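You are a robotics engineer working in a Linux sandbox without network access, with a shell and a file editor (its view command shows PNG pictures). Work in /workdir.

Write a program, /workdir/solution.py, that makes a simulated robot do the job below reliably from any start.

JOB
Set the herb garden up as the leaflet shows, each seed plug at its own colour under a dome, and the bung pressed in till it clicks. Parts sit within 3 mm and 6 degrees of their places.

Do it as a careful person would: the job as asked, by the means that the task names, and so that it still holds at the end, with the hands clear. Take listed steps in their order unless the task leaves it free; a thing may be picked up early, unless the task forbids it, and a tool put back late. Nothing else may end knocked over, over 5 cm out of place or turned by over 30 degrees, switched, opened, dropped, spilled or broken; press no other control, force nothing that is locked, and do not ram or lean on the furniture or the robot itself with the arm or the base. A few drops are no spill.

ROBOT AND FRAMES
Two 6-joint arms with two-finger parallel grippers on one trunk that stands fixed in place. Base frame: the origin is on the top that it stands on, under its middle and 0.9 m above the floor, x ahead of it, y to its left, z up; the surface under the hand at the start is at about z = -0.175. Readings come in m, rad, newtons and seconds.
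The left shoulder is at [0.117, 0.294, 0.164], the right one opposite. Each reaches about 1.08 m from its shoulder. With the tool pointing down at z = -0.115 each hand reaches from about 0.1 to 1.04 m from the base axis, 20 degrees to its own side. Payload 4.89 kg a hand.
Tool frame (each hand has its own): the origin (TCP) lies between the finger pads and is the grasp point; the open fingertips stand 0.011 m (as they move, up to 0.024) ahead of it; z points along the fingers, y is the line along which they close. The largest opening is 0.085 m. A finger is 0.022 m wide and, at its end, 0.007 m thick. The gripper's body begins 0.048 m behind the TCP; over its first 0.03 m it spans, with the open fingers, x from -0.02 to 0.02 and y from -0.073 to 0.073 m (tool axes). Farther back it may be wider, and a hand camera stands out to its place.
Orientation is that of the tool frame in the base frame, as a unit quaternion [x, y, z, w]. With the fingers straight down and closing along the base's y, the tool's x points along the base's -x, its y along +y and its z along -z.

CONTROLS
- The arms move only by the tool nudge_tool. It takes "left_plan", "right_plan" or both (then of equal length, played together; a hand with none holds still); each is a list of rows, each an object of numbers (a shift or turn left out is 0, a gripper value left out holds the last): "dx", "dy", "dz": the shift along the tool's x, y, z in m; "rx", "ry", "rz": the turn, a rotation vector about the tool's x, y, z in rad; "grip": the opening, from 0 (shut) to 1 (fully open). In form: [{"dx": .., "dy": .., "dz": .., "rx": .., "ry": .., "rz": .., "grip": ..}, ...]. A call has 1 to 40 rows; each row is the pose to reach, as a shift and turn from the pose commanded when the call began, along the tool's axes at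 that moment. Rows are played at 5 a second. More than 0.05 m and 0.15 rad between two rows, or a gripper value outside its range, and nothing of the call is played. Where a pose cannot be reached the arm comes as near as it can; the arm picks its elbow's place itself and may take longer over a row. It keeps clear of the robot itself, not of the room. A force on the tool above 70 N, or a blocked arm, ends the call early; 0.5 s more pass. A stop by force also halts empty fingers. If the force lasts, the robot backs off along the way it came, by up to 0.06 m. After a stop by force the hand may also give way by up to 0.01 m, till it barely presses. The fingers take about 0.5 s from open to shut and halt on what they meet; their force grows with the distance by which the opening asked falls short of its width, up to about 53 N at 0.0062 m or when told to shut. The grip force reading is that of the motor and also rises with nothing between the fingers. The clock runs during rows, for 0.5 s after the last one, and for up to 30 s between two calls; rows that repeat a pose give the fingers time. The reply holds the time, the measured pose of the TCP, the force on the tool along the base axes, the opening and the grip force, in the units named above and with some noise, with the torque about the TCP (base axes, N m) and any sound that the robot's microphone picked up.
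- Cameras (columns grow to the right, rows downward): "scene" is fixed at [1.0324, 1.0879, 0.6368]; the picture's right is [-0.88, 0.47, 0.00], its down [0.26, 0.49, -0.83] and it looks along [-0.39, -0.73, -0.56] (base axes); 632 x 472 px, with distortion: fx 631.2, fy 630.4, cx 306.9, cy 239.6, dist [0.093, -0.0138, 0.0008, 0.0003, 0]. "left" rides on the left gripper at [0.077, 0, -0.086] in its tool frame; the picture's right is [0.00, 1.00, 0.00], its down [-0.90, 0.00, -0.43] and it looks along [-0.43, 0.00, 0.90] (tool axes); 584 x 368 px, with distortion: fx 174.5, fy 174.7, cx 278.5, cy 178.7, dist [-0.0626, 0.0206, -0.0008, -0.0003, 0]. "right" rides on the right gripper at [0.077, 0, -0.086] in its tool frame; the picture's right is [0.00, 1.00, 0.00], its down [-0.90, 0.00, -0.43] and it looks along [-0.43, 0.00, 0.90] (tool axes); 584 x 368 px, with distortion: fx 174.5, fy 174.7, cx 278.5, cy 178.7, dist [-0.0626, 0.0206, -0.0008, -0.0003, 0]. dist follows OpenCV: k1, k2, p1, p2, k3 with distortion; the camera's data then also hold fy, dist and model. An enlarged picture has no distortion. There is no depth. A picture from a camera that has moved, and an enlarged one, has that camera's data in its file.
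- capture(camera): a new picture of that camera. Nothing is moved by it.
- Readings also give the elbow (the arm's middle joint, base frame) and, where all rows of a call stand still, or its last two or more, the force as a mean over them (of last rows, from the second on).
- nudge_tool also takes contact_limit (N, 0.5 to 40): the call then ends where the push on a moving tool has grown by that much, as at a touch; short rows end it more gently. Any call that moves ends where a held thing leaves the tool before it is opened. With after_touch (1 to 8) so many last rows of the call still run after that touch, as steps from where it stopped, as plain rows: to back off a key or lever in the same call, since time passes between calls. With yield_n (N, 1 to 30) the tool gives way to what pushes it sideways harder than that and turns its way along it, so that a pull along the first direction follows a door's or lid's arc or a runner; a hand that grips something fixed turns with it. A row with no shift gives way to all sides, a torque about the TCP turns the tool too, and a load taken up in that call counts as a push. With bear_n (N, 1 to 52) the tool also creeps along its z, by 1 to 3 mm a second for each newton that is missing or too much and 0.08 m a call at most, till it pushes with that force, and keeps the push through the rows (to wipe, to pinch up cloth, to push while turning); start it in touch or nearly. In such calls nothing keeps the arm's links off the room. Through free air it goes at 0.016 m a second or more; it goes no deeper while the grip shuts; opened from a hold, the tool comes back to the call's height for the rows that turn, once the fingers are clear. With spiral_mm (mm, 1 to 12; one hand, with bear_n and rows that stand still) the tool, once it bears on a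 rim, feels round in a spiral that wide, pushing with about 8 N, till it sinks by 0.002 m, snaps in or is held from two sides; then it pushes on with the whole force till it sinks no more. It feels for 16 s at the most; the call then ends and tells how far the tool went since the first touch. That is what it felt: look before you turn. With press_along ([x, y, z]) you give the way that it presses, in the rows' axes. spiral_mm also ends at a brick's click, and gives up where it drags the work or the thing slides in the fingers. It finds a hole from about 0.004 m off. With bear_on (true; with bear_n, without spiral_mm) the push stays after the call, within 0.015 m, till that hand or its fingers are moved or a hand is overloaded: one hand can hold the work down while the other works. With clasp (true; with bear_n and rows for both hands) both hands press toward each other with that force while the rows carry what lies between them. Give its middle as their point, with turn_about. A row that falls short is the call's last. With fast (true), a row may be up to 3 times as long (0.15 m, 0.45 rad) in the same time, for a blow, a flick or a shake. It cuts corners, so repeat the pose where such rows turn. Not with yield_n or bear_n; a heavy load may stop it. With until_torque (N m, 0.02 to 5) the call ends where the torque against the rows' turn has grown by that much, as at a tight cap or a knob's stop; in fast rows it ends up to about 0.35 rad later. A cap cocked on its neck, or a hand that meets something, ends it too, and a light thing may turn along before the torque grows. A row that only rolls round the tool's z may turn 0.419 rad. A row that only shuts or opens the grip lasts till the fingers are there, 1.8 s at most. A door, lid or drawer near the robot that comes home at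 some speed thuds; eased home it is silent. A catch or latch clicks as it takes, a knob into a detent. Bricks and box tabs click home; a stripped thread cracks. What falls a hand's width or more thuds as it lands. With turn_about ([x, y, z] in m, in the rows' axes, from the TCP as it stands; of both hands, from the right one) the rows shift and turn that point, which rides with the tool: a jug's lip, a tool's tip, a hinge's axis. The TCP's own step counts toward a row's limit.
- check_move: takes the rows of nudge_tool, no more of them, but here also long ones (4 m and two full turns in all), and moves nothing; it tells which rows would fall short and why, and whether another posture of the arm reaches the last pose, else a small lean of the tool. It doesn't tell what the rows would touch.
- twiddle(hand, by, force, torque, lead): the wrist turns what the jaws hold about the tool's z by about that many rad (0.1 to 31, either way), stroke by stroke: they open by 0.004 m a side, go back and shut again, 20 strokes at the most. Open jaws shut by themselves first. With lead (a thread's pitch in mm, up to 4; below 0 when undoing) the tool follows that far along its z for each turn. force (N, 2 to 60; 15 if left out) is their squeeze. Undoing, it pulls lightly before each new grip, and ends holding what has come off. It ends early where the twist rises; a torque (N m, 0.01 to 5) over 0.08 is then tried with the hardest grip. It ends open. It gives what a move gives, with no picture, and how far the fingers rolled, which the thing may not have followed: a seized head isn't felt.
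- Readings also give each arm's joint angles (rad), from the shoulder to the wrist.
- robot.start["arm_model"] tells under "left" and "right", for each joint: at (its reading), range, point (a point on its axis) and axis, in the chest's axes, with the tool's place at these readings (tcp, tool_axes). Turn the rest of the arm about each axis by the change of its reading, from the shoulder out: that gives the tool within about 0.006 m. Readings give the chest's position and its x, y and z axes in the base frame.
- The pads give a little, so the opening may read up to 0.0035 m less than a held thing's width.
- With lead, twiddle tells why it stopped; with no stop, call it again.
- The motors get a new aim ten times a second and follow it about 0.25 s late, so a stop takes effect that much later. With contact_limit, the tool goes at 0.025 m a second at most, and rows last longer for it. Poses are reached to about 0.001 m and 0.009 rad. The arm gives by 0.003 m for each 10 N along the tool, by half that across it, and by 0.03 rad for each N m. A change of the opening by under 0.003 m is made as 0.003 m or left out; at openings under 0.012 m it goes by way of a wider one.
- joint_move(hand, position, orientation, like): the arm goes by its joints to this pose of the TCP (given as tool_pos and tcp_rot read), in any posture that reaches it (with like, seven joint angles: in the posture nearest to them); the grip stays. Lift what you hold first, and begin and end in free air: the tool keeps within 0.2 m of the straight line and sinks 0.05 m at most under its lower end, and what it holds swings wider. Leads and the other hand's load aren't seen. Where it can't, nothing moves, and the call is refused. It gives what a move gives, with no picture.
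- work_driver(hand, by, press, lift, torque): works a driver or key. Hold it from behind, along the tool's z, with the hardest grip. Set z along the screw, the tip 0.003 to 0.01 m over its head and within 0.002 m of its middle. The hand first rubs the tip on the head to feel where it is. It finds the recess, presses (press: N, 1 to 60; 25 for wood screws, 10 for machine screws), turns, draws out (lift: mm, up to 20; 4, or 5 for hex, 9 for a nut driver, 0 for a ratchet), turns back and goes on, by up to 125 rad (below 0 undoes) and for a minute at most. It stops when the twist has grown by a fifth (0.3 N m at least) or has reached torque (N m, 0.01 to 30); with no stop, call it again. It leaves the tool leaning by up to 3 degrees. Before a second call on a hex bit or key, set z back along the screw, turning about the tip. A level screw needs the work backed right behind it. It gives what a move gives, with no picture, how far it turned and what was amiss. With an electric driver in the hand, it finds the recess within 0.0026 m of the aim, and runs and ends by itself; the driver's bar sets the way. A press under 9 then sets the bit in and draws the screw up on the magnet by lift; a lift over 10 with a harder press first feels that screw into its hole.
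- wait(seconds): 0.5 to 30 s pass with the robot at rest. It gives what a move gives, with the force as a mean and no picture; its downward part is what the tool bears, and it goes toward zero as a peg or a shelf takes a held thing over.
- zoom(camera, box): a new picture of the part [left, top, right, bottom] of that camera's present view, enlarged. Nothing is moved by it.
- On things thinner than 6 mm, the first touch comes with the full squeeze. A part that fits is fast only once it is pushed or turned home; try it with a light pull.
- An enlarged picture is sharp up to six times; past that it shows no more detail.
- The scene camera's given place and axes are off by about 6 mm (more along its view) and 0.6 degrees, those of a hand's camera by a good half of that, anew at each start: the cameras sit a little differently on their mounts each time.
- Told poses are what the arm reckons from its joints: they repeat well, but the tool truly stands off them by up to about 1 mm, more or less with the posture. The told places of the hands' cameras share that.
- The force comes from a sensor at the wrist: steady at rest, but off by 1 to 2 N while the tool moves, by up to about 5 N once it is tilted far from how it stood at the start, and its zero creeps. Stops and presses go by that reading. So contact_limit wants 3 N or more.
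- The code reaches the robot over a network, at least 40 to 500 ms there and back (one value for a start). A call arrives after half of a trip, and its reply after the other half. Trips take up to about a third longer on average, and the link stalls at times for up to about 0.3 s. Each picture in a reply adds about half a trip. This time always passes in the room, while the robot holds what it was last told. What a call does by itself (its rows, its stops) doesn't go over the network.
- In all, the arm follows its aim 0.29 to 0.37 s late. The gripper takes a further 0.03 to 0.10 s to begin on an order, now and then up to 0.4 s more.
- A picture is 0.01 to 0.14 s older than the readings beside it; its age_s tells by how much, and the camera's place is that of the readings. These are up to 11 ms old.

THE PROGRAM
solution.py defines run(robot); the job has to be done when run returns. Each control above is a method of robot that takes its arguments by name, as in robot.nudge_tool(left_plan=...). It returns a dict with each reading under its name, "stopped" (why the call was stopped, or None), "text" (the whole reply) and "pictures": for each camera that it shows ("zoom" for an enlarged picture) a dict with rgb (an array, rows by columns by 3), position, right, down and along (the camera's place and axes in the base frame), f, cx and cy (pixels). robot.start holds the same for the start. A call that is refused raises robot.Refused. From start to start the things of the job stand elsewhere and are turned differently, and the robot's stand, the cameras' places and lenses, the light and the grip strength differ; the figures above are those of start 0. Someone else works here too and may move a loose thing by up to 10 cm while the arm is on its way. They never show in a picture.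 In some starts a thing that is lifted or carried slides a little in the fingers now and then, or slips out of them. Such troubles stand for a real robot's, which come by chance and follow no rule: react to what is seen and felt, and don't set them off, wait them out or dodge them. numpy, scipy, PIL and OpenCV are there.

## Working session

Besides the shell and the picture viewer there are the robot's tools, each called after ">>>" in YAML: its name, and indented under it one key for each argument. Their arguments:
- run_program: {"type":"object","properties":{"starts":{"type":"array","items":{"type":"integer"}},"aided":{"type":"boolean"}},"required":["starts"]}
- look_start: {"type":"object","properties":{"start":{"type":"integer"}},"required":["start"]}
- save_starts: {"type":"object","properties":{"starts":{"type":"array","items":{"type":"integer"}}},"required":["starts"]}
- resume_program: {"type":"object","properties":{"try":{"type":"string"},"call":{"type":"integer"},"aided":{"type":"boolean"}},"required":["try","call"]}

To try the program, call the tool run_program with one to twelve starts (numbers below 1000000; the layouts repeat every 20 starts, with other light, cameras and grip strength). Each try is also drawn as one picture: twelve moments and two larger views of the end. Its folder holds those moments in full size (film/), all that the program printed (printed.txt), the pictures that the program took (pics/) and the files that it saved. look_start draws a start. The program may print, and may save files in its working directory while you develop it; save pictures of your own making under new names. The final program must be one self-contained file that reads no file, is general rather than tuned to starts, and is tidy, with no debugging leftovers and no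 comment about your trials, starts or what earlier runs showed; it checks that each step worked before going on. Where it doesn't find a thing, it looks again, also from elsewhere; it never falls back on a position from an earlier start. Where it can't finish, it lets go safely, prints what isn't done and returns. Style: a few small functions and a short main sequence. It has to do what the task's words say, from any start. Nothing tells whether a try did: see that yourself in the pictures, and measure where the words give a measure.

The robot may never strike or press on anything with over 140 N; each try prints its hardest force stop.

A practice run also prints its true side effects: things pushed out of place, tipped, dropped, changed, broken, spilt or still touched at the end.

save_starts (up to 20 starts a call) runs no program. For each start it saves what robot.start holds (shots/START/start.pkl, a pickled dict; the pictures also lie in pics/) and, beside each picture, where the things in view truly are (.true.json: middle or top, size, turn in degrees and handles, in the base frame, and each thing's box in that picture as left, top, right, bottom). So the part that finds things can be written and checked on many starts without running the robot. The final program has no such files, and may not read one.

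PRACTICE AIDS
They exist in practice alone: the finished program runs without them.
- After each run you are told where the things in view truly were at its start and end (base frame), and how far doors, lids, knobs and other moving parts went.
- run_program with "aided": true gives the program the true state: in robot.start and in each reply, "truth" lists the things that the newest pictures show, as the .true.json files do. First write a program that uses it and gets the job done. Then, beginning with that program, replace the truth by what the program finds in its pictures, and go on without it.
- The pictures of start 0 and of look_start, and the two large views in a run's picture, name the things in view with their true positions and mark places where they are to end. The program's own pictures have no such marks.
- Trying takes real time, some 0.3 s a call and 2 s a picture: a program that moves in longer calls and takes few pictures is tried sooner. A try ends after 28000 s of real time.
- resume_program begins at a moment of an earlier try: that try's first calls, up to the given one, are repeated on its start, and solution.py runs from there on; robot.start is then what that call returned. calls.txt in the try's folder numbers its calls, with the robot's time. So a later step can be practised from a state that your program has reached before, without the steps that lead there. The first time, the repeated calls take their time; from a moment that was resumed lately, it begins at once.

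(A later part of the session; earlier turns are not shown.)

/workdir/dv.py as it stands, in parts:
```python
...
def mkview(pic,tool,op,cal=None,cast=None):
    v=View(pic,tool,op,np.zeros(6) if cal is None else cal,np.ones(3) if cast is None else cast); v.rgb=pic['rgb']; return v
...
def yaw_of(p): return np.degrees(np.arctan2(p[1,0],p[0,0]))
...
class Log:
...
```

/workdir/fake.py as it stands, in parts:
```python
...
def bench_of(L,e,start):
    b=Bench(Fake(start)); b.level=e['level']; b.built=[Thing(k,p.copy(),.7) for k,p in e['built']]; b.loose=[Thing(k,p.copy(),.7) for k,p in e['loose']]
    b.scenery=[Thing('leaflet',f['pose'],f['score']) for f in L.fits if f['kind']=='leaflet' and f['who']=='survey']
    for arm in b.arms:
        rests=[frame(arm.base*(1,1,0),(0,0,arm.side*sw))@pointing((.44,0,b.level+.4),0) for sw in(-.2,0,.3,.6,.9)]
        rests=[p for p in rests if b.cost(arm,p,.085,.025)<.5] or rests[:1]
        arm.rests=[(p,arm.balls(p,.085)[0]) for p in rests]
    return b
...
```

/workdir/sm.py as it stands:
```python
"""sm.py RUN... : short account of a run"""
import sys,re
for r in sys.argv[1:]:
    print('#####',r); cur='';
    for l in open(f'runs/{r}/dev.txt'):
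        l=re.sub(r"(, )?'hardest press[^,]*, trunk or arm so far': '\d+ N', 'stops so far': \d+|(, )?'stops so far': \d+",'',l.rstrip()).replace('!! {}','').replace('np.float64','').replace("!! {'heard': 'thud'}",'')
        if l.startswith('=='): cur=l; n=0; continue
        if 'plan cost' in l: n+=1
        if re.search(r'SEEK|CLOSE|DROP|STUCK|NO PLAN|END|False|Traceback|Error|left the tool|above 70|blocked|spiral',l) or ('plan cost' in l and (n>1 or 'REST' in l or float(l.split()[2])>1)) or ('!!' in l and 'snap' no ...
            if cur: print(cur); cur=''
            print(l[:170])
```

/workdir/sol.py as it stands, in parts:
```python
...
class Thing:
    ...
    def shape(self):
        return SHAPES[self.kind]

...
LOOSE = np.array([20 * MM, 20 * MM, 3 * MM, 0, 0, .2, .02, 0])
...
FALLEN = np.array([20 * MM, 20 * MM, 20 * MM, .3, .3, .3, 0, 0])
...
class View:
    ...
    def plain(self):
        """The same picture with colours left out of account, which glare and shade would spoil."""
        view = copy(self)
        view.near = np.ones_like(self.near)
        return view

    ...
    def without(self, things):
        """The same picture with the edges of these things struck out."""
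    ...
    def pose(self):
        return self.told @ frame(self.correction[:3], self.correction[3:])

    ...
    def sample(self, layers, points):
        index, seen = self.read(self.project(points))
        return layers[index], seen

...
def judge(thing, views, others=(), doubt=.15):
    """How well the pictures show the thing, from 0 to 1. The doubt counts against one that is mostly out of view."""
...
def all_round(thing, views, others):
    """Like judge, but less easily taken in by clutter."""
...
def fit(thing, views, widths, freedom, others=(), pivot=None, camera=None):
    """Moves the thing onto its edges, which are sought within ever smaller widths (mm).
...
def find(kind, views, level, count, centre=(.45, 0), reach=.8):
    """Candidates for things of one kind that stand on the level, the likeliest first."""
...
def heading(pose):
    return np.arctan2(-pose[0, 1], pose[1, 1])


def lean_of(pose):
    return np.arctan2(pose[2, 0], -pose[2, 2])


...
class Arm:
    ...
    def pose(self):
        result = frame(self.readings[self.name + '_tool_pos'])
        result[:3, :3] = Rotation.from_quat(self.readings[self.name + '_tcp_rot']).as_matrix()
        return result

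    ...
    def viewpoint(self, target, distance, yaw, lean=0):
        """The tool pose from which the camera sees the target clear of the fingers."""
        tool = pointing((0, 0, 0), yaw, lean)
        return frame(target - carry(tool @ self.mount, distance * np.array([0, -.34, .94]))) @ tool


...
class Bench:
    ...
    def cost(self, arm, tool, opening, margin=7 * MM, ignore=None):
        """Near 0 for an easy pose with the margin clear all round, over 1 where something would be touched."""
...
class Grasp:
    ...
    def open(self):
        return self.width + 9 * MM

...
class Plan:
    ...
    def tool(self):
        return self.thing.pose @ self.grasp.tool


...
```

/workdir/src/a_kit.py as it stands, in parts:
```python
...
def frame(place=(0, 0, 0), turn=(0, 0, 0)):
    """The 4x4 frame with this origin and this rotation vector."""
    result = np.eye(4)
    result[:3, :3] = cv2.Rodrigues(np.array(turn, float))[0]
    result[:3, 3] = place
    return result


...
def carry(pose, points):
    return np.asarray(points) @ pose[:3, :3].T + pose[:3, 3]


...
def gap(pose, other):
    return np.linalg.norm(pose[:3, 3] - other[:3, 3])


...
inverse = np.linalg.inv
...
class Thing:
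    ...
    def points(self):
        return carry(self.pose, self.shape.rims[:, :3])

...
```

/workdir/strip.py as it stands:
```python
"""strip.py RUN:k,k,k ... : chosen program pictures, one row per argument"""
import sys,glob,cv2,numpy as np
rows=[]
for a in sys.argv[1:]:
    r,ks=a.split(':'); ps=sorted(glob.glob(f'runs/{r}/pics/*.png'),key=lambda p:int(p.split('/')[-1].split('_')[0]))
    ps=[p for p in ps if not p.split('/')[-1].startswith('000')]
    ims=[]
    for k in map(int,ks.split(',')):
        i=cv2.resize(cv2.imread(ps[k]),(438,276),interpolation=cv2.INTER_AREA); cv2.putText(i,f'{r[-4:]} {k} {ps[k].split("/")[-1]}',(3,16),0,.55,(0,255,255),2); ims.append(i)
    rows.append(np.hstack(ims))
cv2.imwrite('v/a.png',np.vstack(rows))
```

```bash
cd /workdir; md5sum solution.py final_044.py; sed -n '/== pump/,$p' runs/049_start8751/dev.txt | grep -v "  loose" | sed -E "s/(, )?'hardest press[^}]*//" | cut -c1-220 | head -40; python3 sm.py 049_start8211 049_start8731 | cut -c1-150
```

```text
99a26a45213acaee575167b7fe6b2fa4  solution.py
99a26a45213acaee575167b7fe6b2fa4  final_044.py
== pump (-60, 0, 12) cpu 72 call 56
  plan cost 1.27 left (206.2 308.9 0.2) y0 t0.0 tool [206.2 295.0 40.6] y-90 l46 of 1 REST [129.2 204.4 40.9] y-0 l46
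  fit inspect pump [20] (206.2 308.9 0.7) y0 t0.0 s0.73 moved [-0.0 0.1 0.5] [0.0 0.0 0.0] 
  #64 t227 left contact_limit=4 [205.4 294.5 41.1] F [1.0 1.5 1.8] open 40.3 0.0  
  #65 t229 left  [206.0 294.9 41.0] F [0.8 1.3 1.5] open 32.0 31.1  
  #68 t240 left contact_limit=4 [129.5 204.4 37.2] F [-0.1 0.9 0.7] open 32.0 31.1 touch 
  #69 t242 left  [129.4 204.4 37.2] F [-0.4 1.0 0.4] open 40.6 0.1  
  SEEK 0 pump [21, 22] [114.4 205.1 22.1] t3 0.71 | [113.5 204.9 17.4] t169 0.57
    CLOSE 1 pump [23] [114.8 205.2 21.0] t2 0.74 | [115.2 205.4 20.1] t1 0.73
  plan cost 0.43 left (114.0 205.3 -0.5) y-154 t2.2 tool [121.1 201.3 44.3] y-34 l22 of 1 
  fit inspect pump [24] (114.0 204.5 -1.2) y-154 t2.2 s0.78 moved [0.0 -0.8 -0.8] [-0.0 -0.0 0.0] 
  #86 t303 left contact_limit=4 [120.3 200.4 44.2] F [0.3 1.0 0.7] open 40.6 0.1  
  #87 t305 left  [120.3 200.5 44.2] F [0.3 0.9 0.6] open 26.9 0.1  
  #88 t306 left  [120.3 200.5 44.2] F [0.4 0.7 0.6] open 40.6 0.1  
  SEEK 2 pump [25, 26] [91.8 295.2 17.1] t148 0.59 | [85.3 294.4 17.9] t150 0.59
    CLOSE 3 pump [] 
    CLOSE 4 pump [27, 28] [198.8 57.0 16.8] t136 0.28 | [187.8 57.4 30.0] t147 0.25
    CLOSE 5 pump [29, 30] [268.3 292.9 14.8] t89 0.22 | [266.0 286.1 34.9] t145 0.20
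  SEEK 6 pump [42, 43] [187.5 54.2 29.8] t166 0.23 | [208.8 -73.9 27.3] t163 0.19
    CLOSE 7 pump [44, 45] [198.7 51.0 15.8] t128 0.26 | [191.8 53.8 20.7] t146 0.22
    CLOSE 8 pump [46, 47] [202.9 -87.5 26.0] t20 0.14 | [200.7 -88.4 21.6] t20 0.14
    CLOSE 9 pump [48, 49] [354.6 55.9 22.9] t126 0.10 | [358.6 56.6 16.6] t108 0.10
  #160 t685 left  [491.6 332.8 398.9] F [-0.2 0.2 -0.1] open 40.6 0.1  
  fit recheck cup [50, 51] (297.7 -108.6 4.2) y0 t0.0 s0.76 moved [-0.5 0.1 -0.0] [0.0 0.0 0.0] 
  fit recheck cup [50, 51] (372.0 -172.8 3.3) y0 t0.0 s0.74 moved [-0.1 -0.5 0.5] [0.0 0.0 0.0] 
  fit recheck dome [50, 51] (297.7 -236.7 2.5) y0 t0.0 s0.55 moved [-0.4 -0.2 -0.4] [0.0 0.0 0.0] 
  fit recheck dome [50, 51] (223.8 -108.6 3.0) y0 t0.0 s0.59 moved [-0.7 0.2 -0.0] [0.0 0.0 0.0] 
  fit recheck dome [50, 51] (371.6 -108.8 2.8) y0 t0.0 s0.60 moved [-0.7 0.0 -1.2] [0.0 0.0 0.0] 
  fit recheck dome [50, 51] (223.7 -300.8 2.7) y0 t0.0 s0.55 moved [-0.3 -0.2 -0.2] [0.0 0.0 0.0] 
  fit recheck green [50, 51] (371.9 -237.1 4.0) y0 t0.0 s0.70 moved [-0.1 -0.3 0.6] [0.0 0.0 0.0] 
  fit recheck red [50, 51] (297.7 -300.9 4.4) y0 t0.0 s0.69 moved [-0.1 -0.1 0.8] [0.0 0.0 0.0] 
  fit recheck blue [50, 51] (269.7 -180.7 4.6) y0 t0.0 s0.72 moved [-0.1 -0.3 1.2] [0.0 0.0 0.0] 
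  SEEK 10 pump [50, 51] [240.9 -57.5 27.3] t160 0.30 | [241.7 -57.2 26.3] t160 0.29
    CLOSE 11 pump [52, 53] [242.6 -52.3 28.6] t175 0.11 | [242.6 -52.3 28.3] t176 0.10
    CLOSE 12 pump [54, 55] [295.4 -108.2 27.2] t176 0.20 | [295.4 -108.3 27.2] t176 0.18
    CLOSE 13 pump [56, 57] [267.1 -183.7 28.0] t7 0.11 | [265.0 -169.7 17.3] t139 0.08
  SEEK 14 pump [58, 59] [188.1 45.6 24.3] t161 0.23 | [181.6 56.8 38.7] t146 0.20
    CLOSE 15 pump [60, 61] [198.0 48.0 17.1] t139 0.24 | [201.1 45.7 22.9] t159 0.23
  SEEK 16 pump [62, 63] [444.7 -84.9 25.4] t161 0.20 | [442.6 -85.3 23.6] t164 0.19
    CLOSE 17 pump [64, 65] [444.1 -104.0 21.4] t8 0.18 | [443.2 -104.6 20.0] t152 0.14
##### 049_start8211
== pump (-60, 0, 12) cpu 68 call 50
  plan cost 0.91 left (205.9 307.8 1.7) y0 t0.0 tool [205.9 293.9 42.1] y-90 l46 of 1 REST [412.5 205.7 40.5] y-0 l46
  SEEK 0 pump [19, 20] [397.8 204.9 22.7] t3 0.71 | [404.0 205.9 19.5] t151 0.59
    CLOSE 1 pump [21, 22] [399.2 205.5 21.7] t1 0.73 | [399.1 205.5 21.6] t1 0.72
  plan cost 0.07 left (398.8 205.4 0.2) y51 t1.0 tool [399.5 205.6 42.6] y-9 l1 of 1
  sits pump True in tank (-60.4 0.9 12.0) y0 t0.0
== purple (0, 0, 3) cpu 183 call 302
  plan cost 0.28 right (60.1 -157.3 2.9) y0 t0.0 tool [57.1 -155.6 70.9] y150 l10 of 1
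  plan cost 0.29 right (60.1 -157.3 2.9) y0 t0.0 tool [57.1 -155.6 70.9] y-30 l-10 of 1
  plan cost 0.36 right (60.1 -157.3 2.9) y0 t0.0 tool [63.6 -157.3 70.9] y-0 l10 of 1
  sits purple True in tank (-45.1 -25.5 41.0) y0 t0.0
== dome (0, 0, 32.5) cpu 230 call 418
  #439 t1169 right bear_n=10 spiral_mm=3 [222.6 24.4 98.0] F [-2.3 4.2 7.3] open 45.2 42.5  !! {'the right tool went since the first touch': [0.0021, 
== bung (100, -38, 0) cpu 241 call 467
  plan cost 0.63 right (-38.9 -172.2 3.1) y0 t0.0 tool [-39.8 -168.9 41.8] y105 l10 of 4
  plan cost 0.65 right (63.0 -186.4 3.2) y0 t0.0 tool [66.4 -180.5 42.9] y60 l20 of 4
  plan cost 0.66 right (-38.9 -172.2 3.1) y0 t0.0 tool [-42.2 -171.3 41.8] y-15 l-10 of 3
  plan cost 0.68 left (137.1 -206.1 3.1) y0 t0.0 tool [139.5 -203.6 41.8] y45 l10 of 2
  plan cost 0.81 left (189.5 379.0 3.6) y0 t0.0 tool [199.7 389.2 38.5] y45 l46 of 1 REST [411.0 353.8 38.4] y90 l46
  #488 t1315 left  [218.2 412.9 123.7] F [0.3 -1.1 -0.3] open 30.8 0.1  !! {'left hand out of reach, approached as far as the arm can': "row 4 (row 4:
  plan cost 0.89 left (190.7 377.8 3.8) y0 t0.0 tool [204.6 381.6 38.6] y15 l46 of 1 REST [425.4 339.4 38.4] y-0 l46
  SEEK 2 bung [86, 87] [411.0 339.8 15.2] t1 0.80 | [411.1 339.6 15.2] t2 0.80
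    CLOSE 3 bung [88, 89] [411.2 339.9 15.4] t0 0.78 | [411.2 339.9 15.3] t0 0.78
  plan cost 0.06 left (411.2 339.9 4.2) y-0 t0.2 tool [411.1 339.9 41.3] y15 l-0 of 1
  sits bung True in tank (100.1 -38.2 62.0) y0 t0.0
== post (0, 83, 45) cpu 309 call 537
  SEEK 4 post [94, 95] [267.8 305.0 77.5] t0 0.65 | [267.9 305.0 77.5] t0 0.65
    CLOSE 5 post [96] [268.1 305.5 80.2] t1 0.65 | [267.8 306.0 84.5] t0 0.50
  plan cost 0.24 right (268.2 307.4 7.5) y-2 t1.5 tool [268.0 304.1 131.9] y88 l-1 of 1
  sits post True in tank (-1.0 83.4 45.0) y0 t0.0
== lamp (0, 0, 125) cpu 335 call 577
END t 1687 tank (257.6 63.4 0.1) y16 t0.0
##### 049_start8731
== pump (-60, 0, 12) cpu 67 call 44
  plan cost 1.12 left (204.7 307.7 0.3) y0 t0.0 tool [204.7 293.8 40.7] y-90 l46 of 1 REST [412.4 205.6 41.1] y-0 l46
  SEEK 0 pump [17, 18] [398.6 205.5 21.3] t2 0.72 | [396.5 205.3 20.6] t162 0.56
    CLOSE 1 pump [19, 20] [399.0 205.5 21.6] t1 0.72 | [398.9 205.6 21.8] t1 0.72
  plan cost 0.07 left (398.7 205.6 0.1) y83 t0.8 tool [399.3 205.5 42.5] y-7 l1 of 1
  sits pump True in tank (-60.2 0.3 12.0) y0 t0.0
== cup (0, 24, -24) cpu 134 call 140
  SEEK 2 cup [34, 35] [343.1 -292.1 25.2] t2 0.81 | [344.1 -291.8 25.3] t2 0.81
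    CLOSE 3 cup [36, 37] [343.9 -291.5 26.0] t0 0.76 | [343.9 -291.5 26.0] t0 0.76
  plan cost 0.05 right (343.8 -291.6 5.3) y-0 t0.3 tool [344.0 -291.4 62.3] y-0 l0 of 4
  sits cup True in tank (0.1 23.4 38.0) y-0 t0.0
== bung (100, -38, 0) cpu 272 call 479
  plan cost 0.89 left (190.3 378.2 3.3) y0 t0.0 tool [200.5 388.4 38.1] y45 l46 of 1 REST [411.3 354.3 37.0] y90 l46
  #486 t1191 left  [219.2 415.0 125.6] F [-2.0 1.0 2.4] open 30.8 0.1  !! {'left hand out of reach, approached as far as the arm can': "row 3 (row 3: 
  plan cost 0.93 left (190.6 378.5 3.2) y0 t0.0 tool [204.5 382.2 38.1] y15 l46 of 1 REST [425.8 339.9 37.0] y-0 l46
  SEEK 4 bung [84, 85] [410.9 339.4 14.7] t0 0.77 | [410.9 339.4 14.6] t0 0.76
    CLOSE 5 bung [86, 87] [411.3 339.8 15.0] t0 0.79 | [411.3 339.7 15.0] t0 0.79
  plan cost 0.08 left (411.3 339.8 3.8) y-0 t0.3 tool [411.3 339.6 40.9] y15 l-0 of 1
  sits bung True in tank (99.8 -38.5 62.0) y-0 t0.0
== lamp (0, 0, 125) cpu 322 call 563
END t 1473 tank (257.9 63.1 0.8) y15 t0.0
```

View /workdir/runs/049_start8751/film.png

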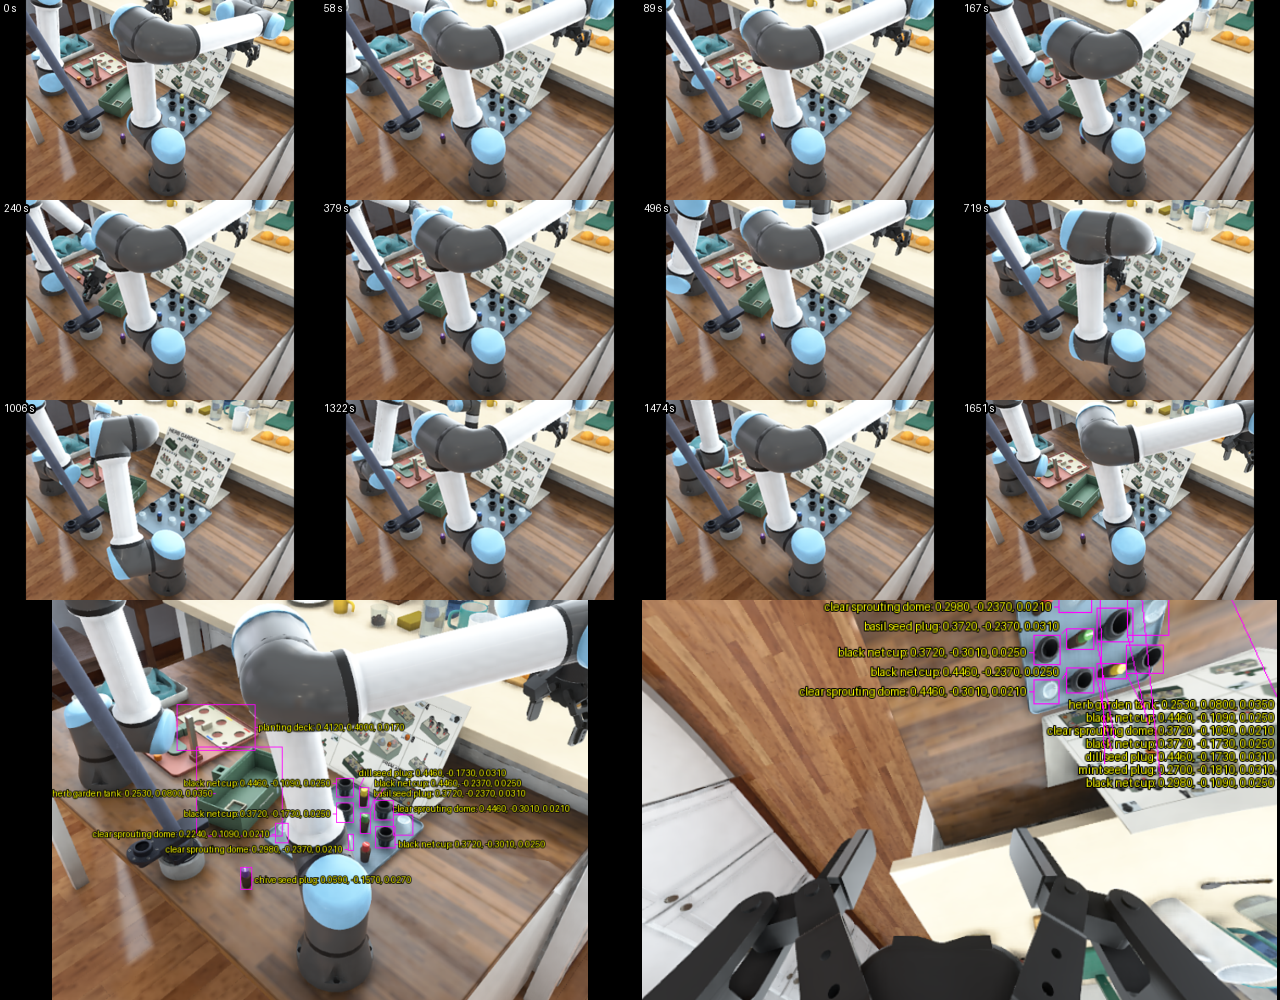

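```bash
cd /workdir && cat > r11.py <<'E'
from dv import *
import sys
L=Log('049_start8211')
mount={v['hand']:inverse(v['tool'])@v['told'] for v in L.V}
ps=sorted(glob.glob('runs/044_start8211/pics/*.png'),key=lambda p:int(p.split('/')[-1].split('_')[0])); ps=[p for p in ps if not p.split('/')[-1].startswith('000')]
def old(k,h,op=.03):
    pic=json.load(open(ps[k][:-4]+'.json')); pic['rgb']=cv2.imread(ps[k])[...,::-1]
    told=np.eye(4); told[:3]=np.transpose([pic[x] for x in('right','down','along','position')])
    v=mkview(pic,told@inverse(mount[h]),op,L.cal[h].copy(),L.cast[h]); v.id=k; return v
post=Thing('post',frame((.268,.305,.004),(0,0,-.03))); lamp=Thing('lamp',frame((.3297,.4385,.004),(0,0,np.radians(-92)))); bung=Thing('bung',frame((.1905,.3782,.0036)))
if __name__=='__main__':
  for k in [18,19,83,84,85,86,87,88,89,90,91,92,93,94,96,104,105,150,151,153,154,155,156,157,161,163]:
    s=f'{k} '
    for h in('left','right'):
        v=old(k,h).plain(); s+=' | '+h[0]
        for t in(post,lamp,bung):
            whole=v.sample(v.clear,t.points())[1].mean()
            if whole<.3: s+=f' {t.kind[:4]} -'; continue
            f=fit(copy(t),[v],(8,4,2,1),LOOSE); s+=' %s %.1f %.2f>%.2f d%.0f'%(t.kind[:4],whole,judge(t,[v]),f.score,gap(f.pose,t.pose)*1000)
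    print(s)
E
python3 r11.py; grep -n "class Thing" -A62 src/a_kit.py; grep -n "'post'\|'lamp'\|'bung'" src/a_kit.py; cat fake.py | head -60
```

```text
18  | l post 1.0 0.55>0.57 d1 lamp 1.0 0.72>0.72 d1 bung 1.0 0.74>0.72 d1 | r post 1.0 0.52>0.56 d2 lamp 1.0 0.59>0.72 d4 bung 1.0 0.59>0.71 d3
19  | l post 0.7 0.58>0.55 d0 lamp - bung 0.9 0.70>0.74 d1 | r post 0.7 0.03>0.62 d4 lamp - bung 1.0 0.52>0.74 d3
83  | l post 1.0 0.55>0.55 d1 lamp 1.0 0.72>0.71 d0 bung 1.0 0.77>0.76 d1 | r post 1.0 0.46>0.56 d2 lamp 1.0 0.55>0.71 d4 bung 1.0 0.63>0.76 d4
84  | l post 0.5 0.26>0.53 d8 lamp 0.4 0.64>0.67 d1 bung 1.0 0.71>0.74 d1 | r post 0.5 0.35>0.56 d9 lamp 0.4 0.59>0.66 d3 bung 1.0 0.63>0.74 d2
85  | l post 0.5 0.29>0.62 d5 lamp 0.4 0.63>0.65 d1 bung 1.0 0.73>0.74 d1 | r post 0.5 0.23>0.65 d6 lamp 0.4 0.55>0.64 d3 bung 1.0 0.65>0.61 d1
86  | l post 1.0 0.51>0.62 d1 lamp 0.9 0.66>0.65 d1 bung 1.0 0.78>0.78 d1 | r post 1.0 0.60>0.60 d1 lamp 0.9 0.57>0.65 d4 bung 1.0 0.68>0.78 d3
87  | l post 1.0 0.76>0.76 d1 lamp 1.0 0.69>0.72 d2 bung 1.0 0.71>0.72 d2 | r post 1.0 0.76>0.79 d1 lamp 1.0 0.59>0.73 d2 bung 1.0 0.67>0.72 d1
88  | l post - lamp - bung 1.0 0.70>0.70 d0 | r post - lamp - bung 1.0 0.48>0.70 d2
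89  | l post 0.5 0.31>0.59 d7 lamp 0.4 0.66>0.66 d1 bung 1.0 0.74>0.75 d1 | r post 0.5 0.30>0.64 d7 lamp 0.4 0.56>0.66 d3 bung 1.0 0.66>0.75 d3
90  | l post 0.5 0.22>0.61 d6 lamp 0.4 0.62>0.65 d1 bung 1.0 0.69>0.62 d3 | r post 0.5 0.23>0.63 d6 lamp 0.4 0.57>0.65 d3 bung 1.0 0.64>0.62 d1
91  | l post 1.0 0.10>0.16 d4 lamp 0.9 0.55>0.66 d3 bung 1.0 0.44>0.77 d7 | r post 1.0 0.11>0.16 d3 lamp 0.9 0.28>0.66 d7 bung 1.0 0.27>0.77 d10
92  | l post 1.0 0.21>0.47 d6 lamp 1.0 0.32>0.73 d4 bung 1.0 0.20>0.72 d9 | r post 1.0 0.28>0.49 d5 lamp 1.0 0.56>0.73 d3 bung 1.0 0.39>0.72 d6
93  | l post - lamp - bung 1.0 0.11>0.75 d7 | r post - lamp - bung 1.0 -0.00>0.75 d9
94  | l post 0.3 0.01>0.19 d6 lamp 1.0 -0.04>0.15 d14 bung 1.0 0.06>0.15 d9 | r post - lamp 1.0 -0.05>0.03 d6 bung 1.0 0.10>0.16 d7
96  | l post - lamp 0.5 -0.07>0.10 d10 bung 1.0 0.03>0.09 d3 | r post - lamp 0.4 -0.08>0.02 d6 bung 1.0 0.04>0.09 d4
104  | l post 1.0 0.03>0.05 d2 lamp 0.9 -0.09>0.21 d15 bung 1.0 0.06>0.10 d4 | r post 1.0 0.01>0.03 d5 lamp 0.8 -0.10>0.21 d16 bung 1.0 0.06>0.09 d3
105  | l post 1.0 0.01>0.10 d7 lamp 1.0 0.01>0.10 d8 bung 1.0 0.07>0.10 d8 | r post 1.0 -0.07>0.09 d8 lamp 1.0 -0.03>0.09 d10 bung 1.0 0.11>0.10 d5
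150  | l post 1.0 -0.07>-0.01 d9 lamp 1.0 -0.05>0.18 d15 bung 1.0 0.11>0.13 d3 | r post 1.0 -0.07>0.00 d8 lamp 1.0 -0.09>0.03 d14 bung 1.0 0.14>0.13 d1
151  | l post 0.8 -0.10>0.02 d8 lamp - bung 1.0 0.11>0.15 d3 | r post 0.8 -0.04>0.08 d8 lamp - bung 1.0 0.13>0.14 d2
153  | l post 1.0 -0.11>0.15 d6 lamp 1.0 -0.14>0.20 d15 bung 1.0 0.08>0.16 d6 | r post 1.0 -0.04>0.13 d6 lamp 1.0 -0.11>0.00 d11 bung 1.0 0.11>0.16 d3
154  | l post 1.0 0.05>0.08 d11 lamp 0.9 -0.03>0.18 d13 bung 1.0 0.02>0.10 d5 | r post 1.0 -0.00>0.08 d9 lamp 0.9 -0.04>0.13 d10 bung 1.0 0.05>0.10 d8
155  | l post 1.0 -0.08>0.16 d8 lamp 0.9 -0.11>0.05 d11 bung 1.0 0.05>0.09 d8 | r post 1.0 -0.01>0.17 d10 lamp 0.8 -0.11>-0.02 d6 bung 1.0 0.10>0.11 d5
156  | l post 1.0 -0.05>0.19 d5 lamp 0.9 -0.07>0.27 d16 bung 1.0 0.09>0.12 d3 | r post 1.0 0.01>0.08 d7 lamp 0.9 -0.02>0.14 d14 bung 1.0 0.08>0.10 d6
157  | l post 1.0 0.03>0.14 d6 lamp 0.3 -0.12>0.00 d4 bung 1.0 0.10>0.10 d7 | r post 1.0 -0.02>0.11 d8 lamp 0.3 -0.10>0.44 d18 bung 1.0 0.05>0.11 d6
161  | l post 0.3 -0.01>0.06 d4 lamp 1.0 -0.13>-0.03 d5 bung 0.9 0.05>0.07 d7 | r post 0.3 -0.02>0.04 d1 lamp 1.0 -0.06>-0.00 d11 bung 0.9 0.06>0.07 d5
163  | l post 0.5 -0.02>0.09 d9 lamp 1.0 -0.07>-0.01 d8 bung 0.9 0.02>0.08 d10 | r post 0.5 0.04>0.07 d3 lamp 1.0 -0.07>-0.03 d11 bung 0.9 0.02>0.08 d4
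209:class Thing:
210-    kind: str
211-    pose: np.ndarray
212-    score: float = 0
213-    sought: bool = False    # whether it has been searched for with its tilt left free
214-
215-    @property
216-    def shape(self):
217-        return SHAPES[self.kind]
218-
219-    @property
220-    def middle(self):
221-        return carry(self.pose, self.shape.middle)
222-
223-    @property
224-    def tilt(self):
225-        return np.arccos(np.clip(self.pose[2, 2], -1, 1))
226-
227-    @property
228-    def is_distinct(self):
229-        """Whether it was seen clearly enough to count. Straight edges of any kind are easily taken for a post."""
230-        return self.score > (.5 if self.kind == 'post' else .33)
231-
232-    def points(self):
233-        return carry(self.pose, self.shape.rims[:, :3])
234-
235-    def distance(self, points):
236-        return self.shape.distance(carry(inverse(self.pose), points))
237-
238-    def hides(self, points, sight, spread):
239-        """Which of the rising lines of sight from these points pass through the thing or close by it."""
240-        heights = self.points()[:, 2]
241-        enter, leave = (np.clip((z - points[:, 2:]) / np.maximum(sight[:, 2:], .05), MM, .3)
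242-                        for z in (heights.min(), heights.max()))
243-        steps = enter + (leave - enter) * np.linspace(0, 1, 24) ** 2
244-        return (self.distance(points[:, None] + sight[:, None] * steps[..., None]) < spread * steps - .15 * MM).any(1)
245-
246-    def overlaps(self, other):
247-        """Whether this thing's axis runs into the other."""
248-        axis = carry(self.pose, np.linspace(.1, .9, 7)[:, None] * UP * self.shape.rims[:, 2].max())
249-        return other.distance(axis).min() < 2 * MM
90:KIT = ('pump', 'deck', *['cup'] * 5, *SEEDS, *['dome'] * 5, 'bung', 'post', 'lamp')
188:    'lamp': Shape(block('sage', 30, 30, 0, 20.5), block('sage', 30, 30, 20.5, 26),
191:    'post': Shape(block('any', 16, 16, 0, 142.7), block('pale', 11.8, 11.8, 145.5, 145.5), turns=4),
202:    'bung': Shape(cone('orange', 7.4, 7.4, 0, 6), cone('orange', 11, 11, 6, 19.5), cone('orange', 11, 9.1, 19.5, 22.3)),
230:        return self.score > (.5 if self.kind == 'post' else .33)
from dv import *
class Fake:
    Refused=Exception
    def __init__(s,start): s.start=pickle.load(open(f'/workdir/shots/{start%20}/start.pkl','rb'))
def bench_of(L,e,start):
    b=Bench(Fake(start)); b.level=e['level']; b.built=[Thing(k,p.copy(),.7) for k,p in e['built']]; b.loose=[Thing(k,p.copy(),.7) for k,p in e['loose']]
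    b.scenery=[Thing('leaflet',f['pose'],f['score']) for f in L.fits if f['kind']=='leaflet' and f['who']=='survey']
    for arm in b.arms:
        rests=[frame(arm.base*(1,1,0),(0,0,arm.side*sw))@pointing((.44,0,b.level+.4),0) for sw in(-.2,0,.3,.6,.9)]
        rests=[p for p in rests if b.cost(arm,p,.085,.025)<.5] or rests[:1]
        arm.rests=[(p,arm.balls(p,.085)[0]) for p in rests]
    return b
def parse(t):
    d={}
    for l in t.split('\n'):
        k,_,v=l.partition(': ')
        try: d[k]=eval(v)
        except Exception: pass
    return d
```

```bash
cd /workdir && cat > r12.py <<'E'
from r11 import *
def f(t): return '%s (%.0f %.0f) y%.0f %.2f'%(t.kind,*(t.pose[:2,3]*1000),yaw_of(t.pose),t.score)
for k in [83,87,91,92,94,95,104,150,161]:
    v=old(k,'left'); print(k,' | '.join(f(t) for kind in('post','lamp','bung') for t in find(kind,[v],.004,4,(.27,.38),.2)[:1]))
calls=[l.split() for l in open('runs/044_start8211/calls.txt')]
for k in range(83,98):
    v=old(k,'left'); tool=v.told@inverse(mount['left']); n=int(ps[k].split('/')[-1].split('_')[0])
    print(k,'call',n,calls[n-1][1:4:2],(tool[:3,3]*1000).round(),'y%.0f l%.0f'%(np.degrees(heading(tool)),np.degrees(lean_of(tool))))
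a,b=[int(ps[k].split('/')[-1].split('_')[0]) for k in(88,96)]
print('; '.join(f'{c[0]}:{c[1]}{c[-1][0]}' for c in calls[a-2:b]))
E
python3 r12.py; sed -n '/== bung/,/== post/p' runs/049_start8211/dev.txt | grep -A14 "of 1 REST" | cut -c1-420 | head -16; python3 strip.py 044_start8211:86,90,91,92 044_start8211:93,94,95,96
```

```text
83 post (268 305) y-1 0.57 | lamp (329 438) y-92 0.65 | bung (190 378) y0 0.77
87 post (268 305) y0 0.76 | lamp (330 439) y-92 0.52 | bung (189 380) y0 0.68
91 post (299 428) y2 0.43 | lamp (326 437) y-92 0.66 | bung (184 376) y0 0.78
92 post (248 305) y-4 0.57 | lamp (326 438) y-92 0.53 | bung (182 377) y0 0.71
94 post (275 362) y73 0.14 | lamp (314 420) y-94 0.55 | bung (95 222) y0 0.06
95 post (240 335) y0 0.09 | lamp (314 420) y-95 0.62 | bung (172 364) y0 0.70
104 post (266 205) y14 0.38 | lamp (314 419) y-94 0.67 | bung (368 232) y0 0.28
150 post (226 269) y83 0.37 | lamp (313 419) y-94 0.63 | bung (361 226) y0 0.26
161 post (267 447) y-4 0.16 | lamp (310 386) y-94 0.63 | bung (345 502) y0 0.21
83 call 537 ['1478.4', 'nudge_tool'] [299. 273. 292.] y-0 l-0
84 call 539 ['1481.5', 'nudge_tool'] [262. 481. 125.] y45 l20
85 call 543 ['1494.1', 'nudge_tool'] [306. 430. 125.] y15 l20
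86 call 545 ['1500.0', 'nudge_tool'] [294. 435. 202.] y29 l20
87 call 550 ['1511.3', 'nudge_tool'] [211. 365. 236.] y143 l-20
88 call 556 ['1554.3', 'nudge_tool'] [271. 423.  96.] y29 l20
89 call 558 ['1557.4', 'nudge_tool'] [289. 459. 124.] y30 l20
90 call 562 ['1566.0', 'nudge_tool'] [306. 430. 124.] y15 l20
91 call 573 ['1589.1', 'nudge_tool'] [294. 435. 203.] y29 l20
92 call 579 ['1597.6', 'nudge_tool'] [213. 365. 236.] y143 l-20
93 call 583 ['1603.3', 'zoom'] [277. 377.  94.] y-0 l20
94 call 585 ['1609.4', 'zoom'] [264. 279. 124.] y-60 l20
95 call 586 ['1613.8', 'nudge_tool'] [264. 279. 124.] y-60 l20
96 call 588 ['1645.5', 'nudge_tool'] [297. 352. 124.] y-15 l20
97 call 602 ['1720.6', 'zoom'] [527. 340. 203.] y-0 l20
555:1532.0z; 556:1554.3n; 557:1554.6z; 558:1557.4n; 559:1559.0n; 560:1560.6n; 561:1562.2n; 562:1566.0n; 563:1568.3n; 564:1573.7n; 565:1576.1n; 566:1577.9n; 567:1578.2z; 568:1581.1n; 569:1582.6n; 570:1584.2n; 571:1585.9n; 572:1587.7n; 573:1589.1n; 574:1590.5n; 575:1591.9n; 576:1593.3n; 577:1594.8n; 578:1596.2n; 579:1597.6n; 580:1599.2n; 581:1601.2n; 582:1603.0n; 583:1603.3z; 584:1609.1n; 585:1609.4z; 586:1613.8n; 587:1614.2z; 588:1645.5n
  plan cost 0.81 left (189.5 379.0 3.6) y0 t0.0 tool [199.7 389.2 38.5] y45 l46 of 1 REST [411.0 353.8 38.4] y90 l46
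  fit inspect bung [84] (190.7 377.8 3.8) y0 t0.0 s0.73 moved [1.2 -1.2 0.1] [0.0 0.0 0.0] 
  #488 t1315 left  [218.2 412.9 123.7] F [0.3 -1.1 -0.3] open 30.8 0.1  !! {'left hand out of reach, approached as far as the arm can': "row 4 (row 4: the arm would meet the robot's body; short by 0.03 m and 0.122 rad)"}
  plan cost 0.89 left (190.7 377.8 3.8) y0 t0.0 tool [204.6 381.6 38.6] y15 l46 of 1 REST [425.4 339.4 38.4] y-0 l46
  fit inspect bung [85] (190.5 377.8 3.7) y0 t0.0 s0.74 moved [-0.2 -0.1 -0.0] [0.0 0.0 0.0] 
  #496 t1335 left contact_limit=4 [204.4 381.4 38.7] F [-1.2 0.2 -0.5] open 30.8 0.0  
  #497 t1337 left  [204.5 381.4 38.8] F [-0.8 0.1 -0.5] open 22.0 63.3  
  #499 t1346 left contact_limit=4 [425.4 339.9 38.8] F [-1.5 0.9 -0.2] open 22.0 63.4 touch 
  #500 t1347 left  [425.4 339.9 38.8] F [-1.3 1.0 -1.2] open 30.8 0.1  
  SEEK 2 bung [86, 87] [411.0 339.8 15.2] t1 0.80 | [411.1 339.6 15.2] t2 0.80
    CLOSE 3 bung [88, 89] [411.2 339.9 15.4] t0 0.78 | [411.2 339.9 15.3] t0 0.78
  plan cost 0.06 left (411.2 339.9 4.2) y-0 t0.2 tool [411.1 339.9 41.3] y15 l-0 of 1 
  fit inspect bung [90] (411.4 339.7 4.2) y-0 t0.2 s0.79 moved [0.1 -0.2 0.0] [0.0 -0.0 -0.0] 
  #515 t1407 left contact_limit=4 [411.4 339.7 41.5] F [-0.5 0.2 -0.2] open 30.8 0.0  
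  #516 t1409 left  [411.5 339.7 41.7] F [-0.6 0.2 -0.1] open 21.7 63.0  
  #518 t1417 left contact_limit=6 [365.8 53.5 131.0] F [-0.6 0.1 0.0] open 21.7 63.4  
```

View /workdir/v/a.png

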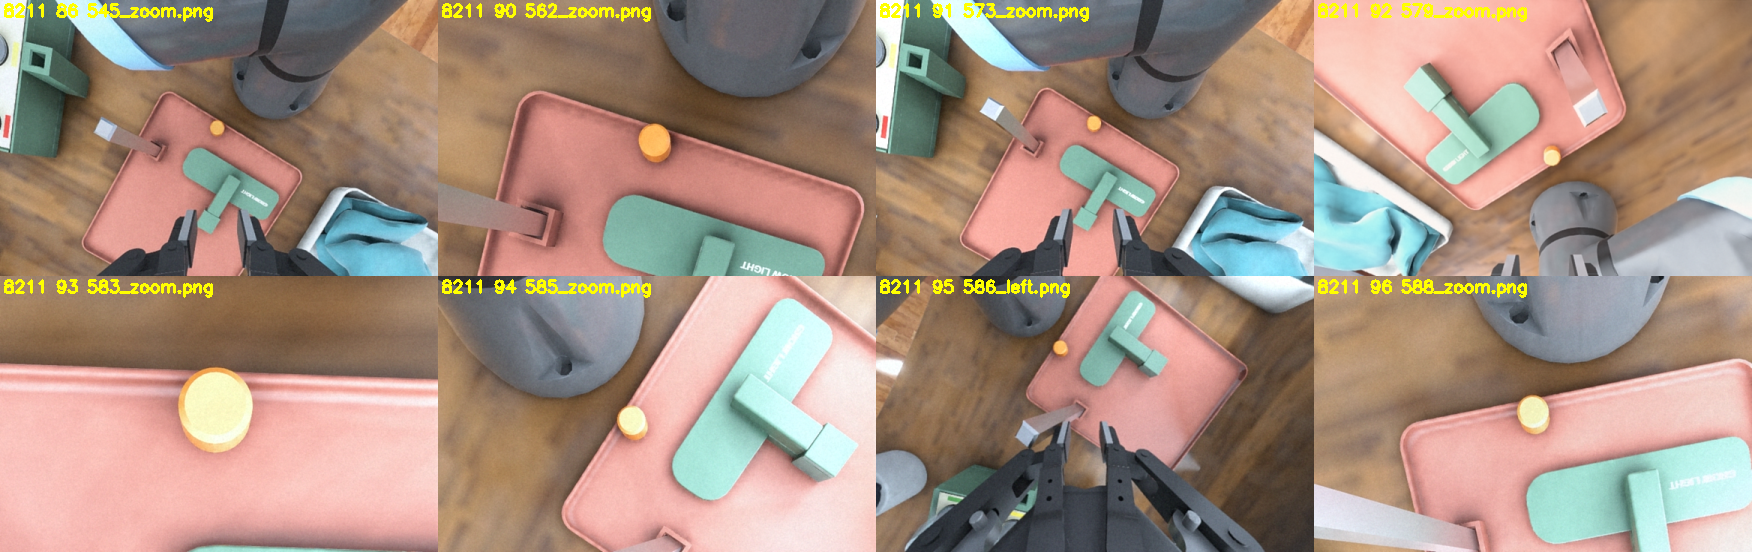

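```bash
cd /workdir; awk '$2>=1387 && $2<=1412' runs/044_start8211/calls.txt | awk '{printf "%s:%s%s ",$1,$2,substr($4,1,1)}'; echo; cat > r13.py <<'E'
from r11 import *
def f(t): return '%s (%.0f %.0f %.0f) y%.0f t%.1f %.2f'%(t.kind,*(t.pose[:3,3]*1000),yaw_of(t.pose),np.degrees(t.tilt),t.score)
for k in [91,92,104,105,110,118,131,138,150,151,152,153,154,155,156,157,158]:
    v=old(k,'left'); tool=v.told@inverse(mount['left'])
    P=find('post',[v],.004,5,(.26,.3),.12)
    Q=sorted((fit(copy(t),[v],(16,8,5,3,1.5,1,.6),FALLEN*(1,1,.1,1,1,1,0,0),pivot=frame(carry(t.pose,(0,0,.145)))) for t in P),key=lambda t:-t.score)
    print(k,(tool[:3,3]*1000).round(),'y%.0f l%.0f'%(np.degrees(heading(tool)),np.degrees(lean_of(tool))),'|',*[f(t) for t in find('lamp',[v],.004,4,(.3,.4),.1)[:1]],'|',*[f(t) for t in P[:1]],'=>',*[f(t)+' ar%.2f'%all_round(t,[v],[]) for t in Q[:1]])
E
python3 r13.py; sed -n 186,193p src/a_kit.py
```

```text
510:1387.8n 511:1388.1z 512:1391.8n 513:1393.6n 514:1395.1n 515:1396.7n 516:1400.5n 517:1402.3n 518:1404.0n 519:1405.9n 520:1408.2n 521:1411.1n 522:1411.4z 
91 [294. 435. 203.] y29 l20 | lamp (326 437 4) y-92 t0.0 0.66 | post (244 230 4) y14 t0.0 0.35 => post (262 302 7) y-3 t5.8 0.64 ar0.70
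92 [213. 365. 236.] y143 l-20 | lamp (326 438 7) y-92 t0.0 0.54 | post (248 305 5) y-4 t0.0 0.57 => post (262 305 7) y-3 t6.1 0.74 ar0.75
104 [370. 361. 203.] y29 l20 | lamp (314 419 6) y-94 t0.0 0.67 | post (266 205 4) y14 t0.0 0.38 => post (266 202 4) y16 t2.1 0.43 ar0.46
105 [256. 286. 236.] y57 l-20 | lamp (312 419 5) y-94 t0.0 0.59 | post (263 322 4) y-4 t0.0 0.28 => post (216 362 5) y-4 t3.4 0.42 ar0.42
110 [435. 434. 124.] y-4 l19 | lamp (314 419 5) y-94 t0.0 0.58 | post (333 393 4) y0 t0.0 0.10 => post (322 425 4) y-7 t4.4 0.19 ar0.37
118 [394. 439. 124.] y-1 l20 | lamp (314 419 5) y-94 t0.0 0.59 | post (309 379 4) y-0 t0.0 0.12 => post (286 426 5) y-3 t7.3 0.21 ar0.32
131 [246. 599. 124.] y75 l20 | lamp (314 419 5) y-94 t0.0 0.59 | =>
138 [283. 404. 124.] y176 l-20 | lamp (314 418 5) y-94 t0.0 0.59 | post (358 391 5) y82 t0.0 0.29 => post (356 387 5) y86 t2.2 0.32 ar0.34
150 [299. 273. 291.] y0 l-0 | lamp (313 419 5) y-94 t0.0 0.63 | post (226 269 4) y83 t0.0 0.37 => post (234 259 5) y84 t4.7 0.65 ar0.71
151 [255. 288. 219.] y0 l10 | lamp (313 419 5) y-94 t0.0 0.53 | post (226 267 4) y82 t0.0 0.35 => post (224 265 5) y80 t1.1 0.43 ar0.55
152 [255. 288. 219.] y0 l10 | lamp (313 419 4) y-94 t0.0 0.58 | post (226 267 4) y77 t0.0 0.36 => post (229 267 4) y73 t1.7 0.33 ar0.44
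153 [343. 268. 203.] y0 l20 | lamp (314 419 6) y-94 t0.0 0.62 | post (227 268 4) y3 t0.0 0.52 => post (225 265 3) y3 t1.2 0.54 ar0.55
154 [215. 248. 237.] y57 l-21 | lamp (313 419 5) y-95 t0.0 0.53 | post (242 290 3) y79 t0.0 0.39 => post (224 269 5) y-1 t0.9 0.42 ar0.53
155 [331. 268. 212.] y0 l20 | lamp (314 419 6) y-94 t0.0 0.63 | post (227 267 4) y0 t0.0 0.51 => post (226 265 4) y-1 t1.1 0.53 ar0.57
156 [224. 260. 249.] y86 l-20 | lamp (312 419 5) y-94 t0.0 0.50 | post (227 268 4) y-3 t0.0 0.31 => post (220 286 5) y-7 t7.9 0.45 ar0.52
157 [202. 248. 216.] y176 l-10 | lamp (312 419 6) y-94 t0.0 0.43 | post (224 266 3) y4 t0.0 0.53 => post (228 265 3) y-2 t1.7 0.53 ar0.46
158 [235. 145. 221.] y15 l-10 | lamp (311 389 6) y-94 t0.0 0.46 | post (381 202 4) y41 t0.0 0.27 => post (347 207 5) y18 t5.7 0.36 ar0.16
                  cone('cream', 7.7, 7.7, 6, 6, *BUNG_HOLE), *[cone('cream', 16.5, 16.5, 6, 6, *h) for h in HOLES],
                  *[block('cream', 30, 7, 6, 6, *m) for m in MARKS], turns=1),
    'lamp': Shape(block('sage', 30, 30, 0, 20.5), block('sage', 30, 30, 20.5, 26),
                  block('sage', 21.5, 69, 9, 25, 0, -49.5), block('sage', 16.4, 16.4, 0, 0),
                  block('cream', 150, 40, 0, 0, 0, -72), block('sage', 170, 55, 0, 9, 0, -72, corner=20.5), turns=1),
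    'post': Shape(block('any', 16, 16, 0, 142.7), block('pale', 11.8, 11.8, 145.5, 145.5), turns=4),
    'leaflet': Shape(block('pale', 420, 300, -1, 0, 0, 156), turns=1),
    'lee': Shape(block('any', 480, 400, -10, 25, 0, 200), turns=1),     # the ground that the leaflet hides
```

```bash
cd /workdir && cat ed.py; cat > r14.py <<'E'
from r11 import *
from fake import *
def f(t): return '%s (%.0f %.0f %.0f) y%.0f t%.1f %.2f'%(t.kind,*(t.pose[:3,3]*1000),yaw_of(t.pose),np.degrees(t.tilt),t.score)
e=L.L['events'][4]; b=bench_of(L,e,11)
b.loose=[Thing('lamp',frame((.314,.419,.004),(0,0,np.radians(-94))),.7)]
def leaning(post):
    top = frame(carry(post.pose, 2 * post.shape.middle))
    return [Thing('post', top @ frame(turn=(*turn, 0)) @ inverse(top) @ post.pose) for turn in product((-.1, 0, .1), repeat=2)]
for ks in [(86,87),(91,92),(104,105),(153,154),(155,156)]:
    vs=[old(ks[0],'left'),old(ks[1],'right')]; vs=[v.without(b.built+b.loose) for v in vs]
    t0=time.time(); P=find('post',vs,.004,3,(.268,.305),.16)
    Q=[fit(t,vs,(8,5,3,1.5,1,.6),FALLEN,b.built) for p in P for t in leaning(p)]
    for t in Q: t.score=all_round(t,vs,b.built+b.loose)
    Q.sort(key=lambda t:-t.score)
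    print(ks,*[f(t) for t in P],'=>',*[f(t) for t in Q[:2]],'%.0fs'%(time.time()-t0))
M=Log('049_start8751'); e=M.L['events'][3]; b=bench_of(M,e,11); print([a.base for a in b.arms])
for d in(.205,.29,.38):
    for lean in(0,.35,-.35,.7,-.7):
        print(d,lean,[(a.name[0],float(y)) for a in b.arms for y in np.arange(-3,3.1,.5) if b.cost(a,a.viewpoint(np.array([.088,.29,.022]),d,y,lean),.04,.02)<.6])
E
python3 r14.py
```

```text
def sub(f,a,b):
    f='/workdir/src/'+{'a':'a_kit','b':'b_sight','c':'c_arm','d':'d_job','e':'e_main'}.get(f,f)+'.py'
    s=open(f).read(); assert s.count(a)==1,(f,s.count(a),a); open(f,'w').write(s.replace(a,b))
def cut(f,a,b,new):
    """replace from the start of a up to (not including) b"""
    f='/workdir/src/'+{'a':'a_kit','b':'b_sight','c':'c_arm','d':'d_job','e':'e_main'}.get(f,f)+'.py'
    s=open(f).read(); assert s.count(a)==1,(f,s.count(a),a); i=s.index(a); j=s.index(b,i+len(a)) if b else len(s); open(f,'w').write(s[:i]+new+s[j:])
(86, 87) post (269 305 6) y-1 t0.0 0.70 post (318 378 4) y0 t0.0 0.11 post (245 228 4) y10 t0.0 0.10 => post (269 306 6) y-2 t0.1 0.72 post (269 306 5) y-2 t0.1 0.72 9s
(91, 92) post (248 305 5) y-3 t0.0 0.50 post (315 378 4) y-2 t0.0 0.14 post (244 229 4) y14 t0.0 0.04 => post (263 305 6) y-2 t6.1 0.69 post (260 305 6) y-2 t4.2 0.69 8s
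(104, 105) post (211 256 4) y-3 t0.0 0.28 post (150 293 4) y80 t0.0 0.01 post (321 386 4) y-3 t0.0 -0.03 => post (213 266 4) y-6 t3.7 0.54 post (218 265 4) y-3 t4.5 0.53 8s
(153, 154) post (225 266 2) y1 t0.0 0.40 post (309 356 4) y4 t0.0 0.04 post (259 184 4) y16 t0.0 0.04 => post (246 290 6) y-5 t12.4 0.64 post (227 265 1) y2 t0.9 0.50 9s
(155, 156) post (228 267 2) y-2 t0.0 0.34 post (255 181 3) y13 t0.0 0.07 post (304 359 4) y-4 t0.0 -0.00 => post (245 290 1) y-5 t11.5 0.53 post (209 283 1) y-3 t9.4 0.50 10s
[array([0.0601, 0.4201, 0.164 ]), array([ 0.0601, -0.4199,  0.164 ])]
0.205 0 []
0.205 0.35 [('l', -2.5), ('l', -2.0), ('l', -1.5), ('l', -1.0), ('l', -0.5), ('r', -3.0)]
0.205 -0.35 []
0.205 0.7 [('l', -3.0), ('l', -2.5), ('l', -1.0), ('l', -0.5), ('r', -3.0), ('r', -1.0), ('r', 3.0)]
0.205 -0.7 [('l', 0.5), ('l', 1.0), ('l', 2.0)]
0.29 0 []
0.29 0.35 [('l', -2.5), ('l', -1.5), ('l', -1.0), ('l', -0.5), ('l', 0.0), ('r', -3.0)]
0.29 -0.35 []
0.29 0.7 [('l', -3.0), ('l', -2.5), ('l', -1.0), ('l', -0.5), ('l', 0.0), ('l', 0.5), ('l', 3.0), ('r', -3.0), ('r', -1.0), ('r', -0.5), ('r', 0.0), ('r', 3.0)]
0.29 -0.7 [('l', 0.0), ('l', 0.5), ('r', 0.0), ('r', 2.0)]
0.38 0 []
0.38 0.35 [('l', -2.5), ('l', -1.0), ('l', -0.5), ('l', 0.0), ('r', -3.0)]
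0.38 -0.35 [('l', 1.0), ('l', 1.5), ('l', 2.0)]
0.38 0.7 [('l', -3.0), ('l', -1.0), ('l', -0.5), ('l', 0.0), ('l', 0.5), ('l', 1.0), ('l', 2.5), ('l', 3.0), ('r', -3.0), ('r', -1.0), ('r', -0.5), ('r', 0.0), ('r', 3.0)]
0.38 -0.7 [('l', 0.0), ('l', 0.5), ('r', 0.0), ('r', 2.0), ('r', 2.5), ('r', 3.0)]
```

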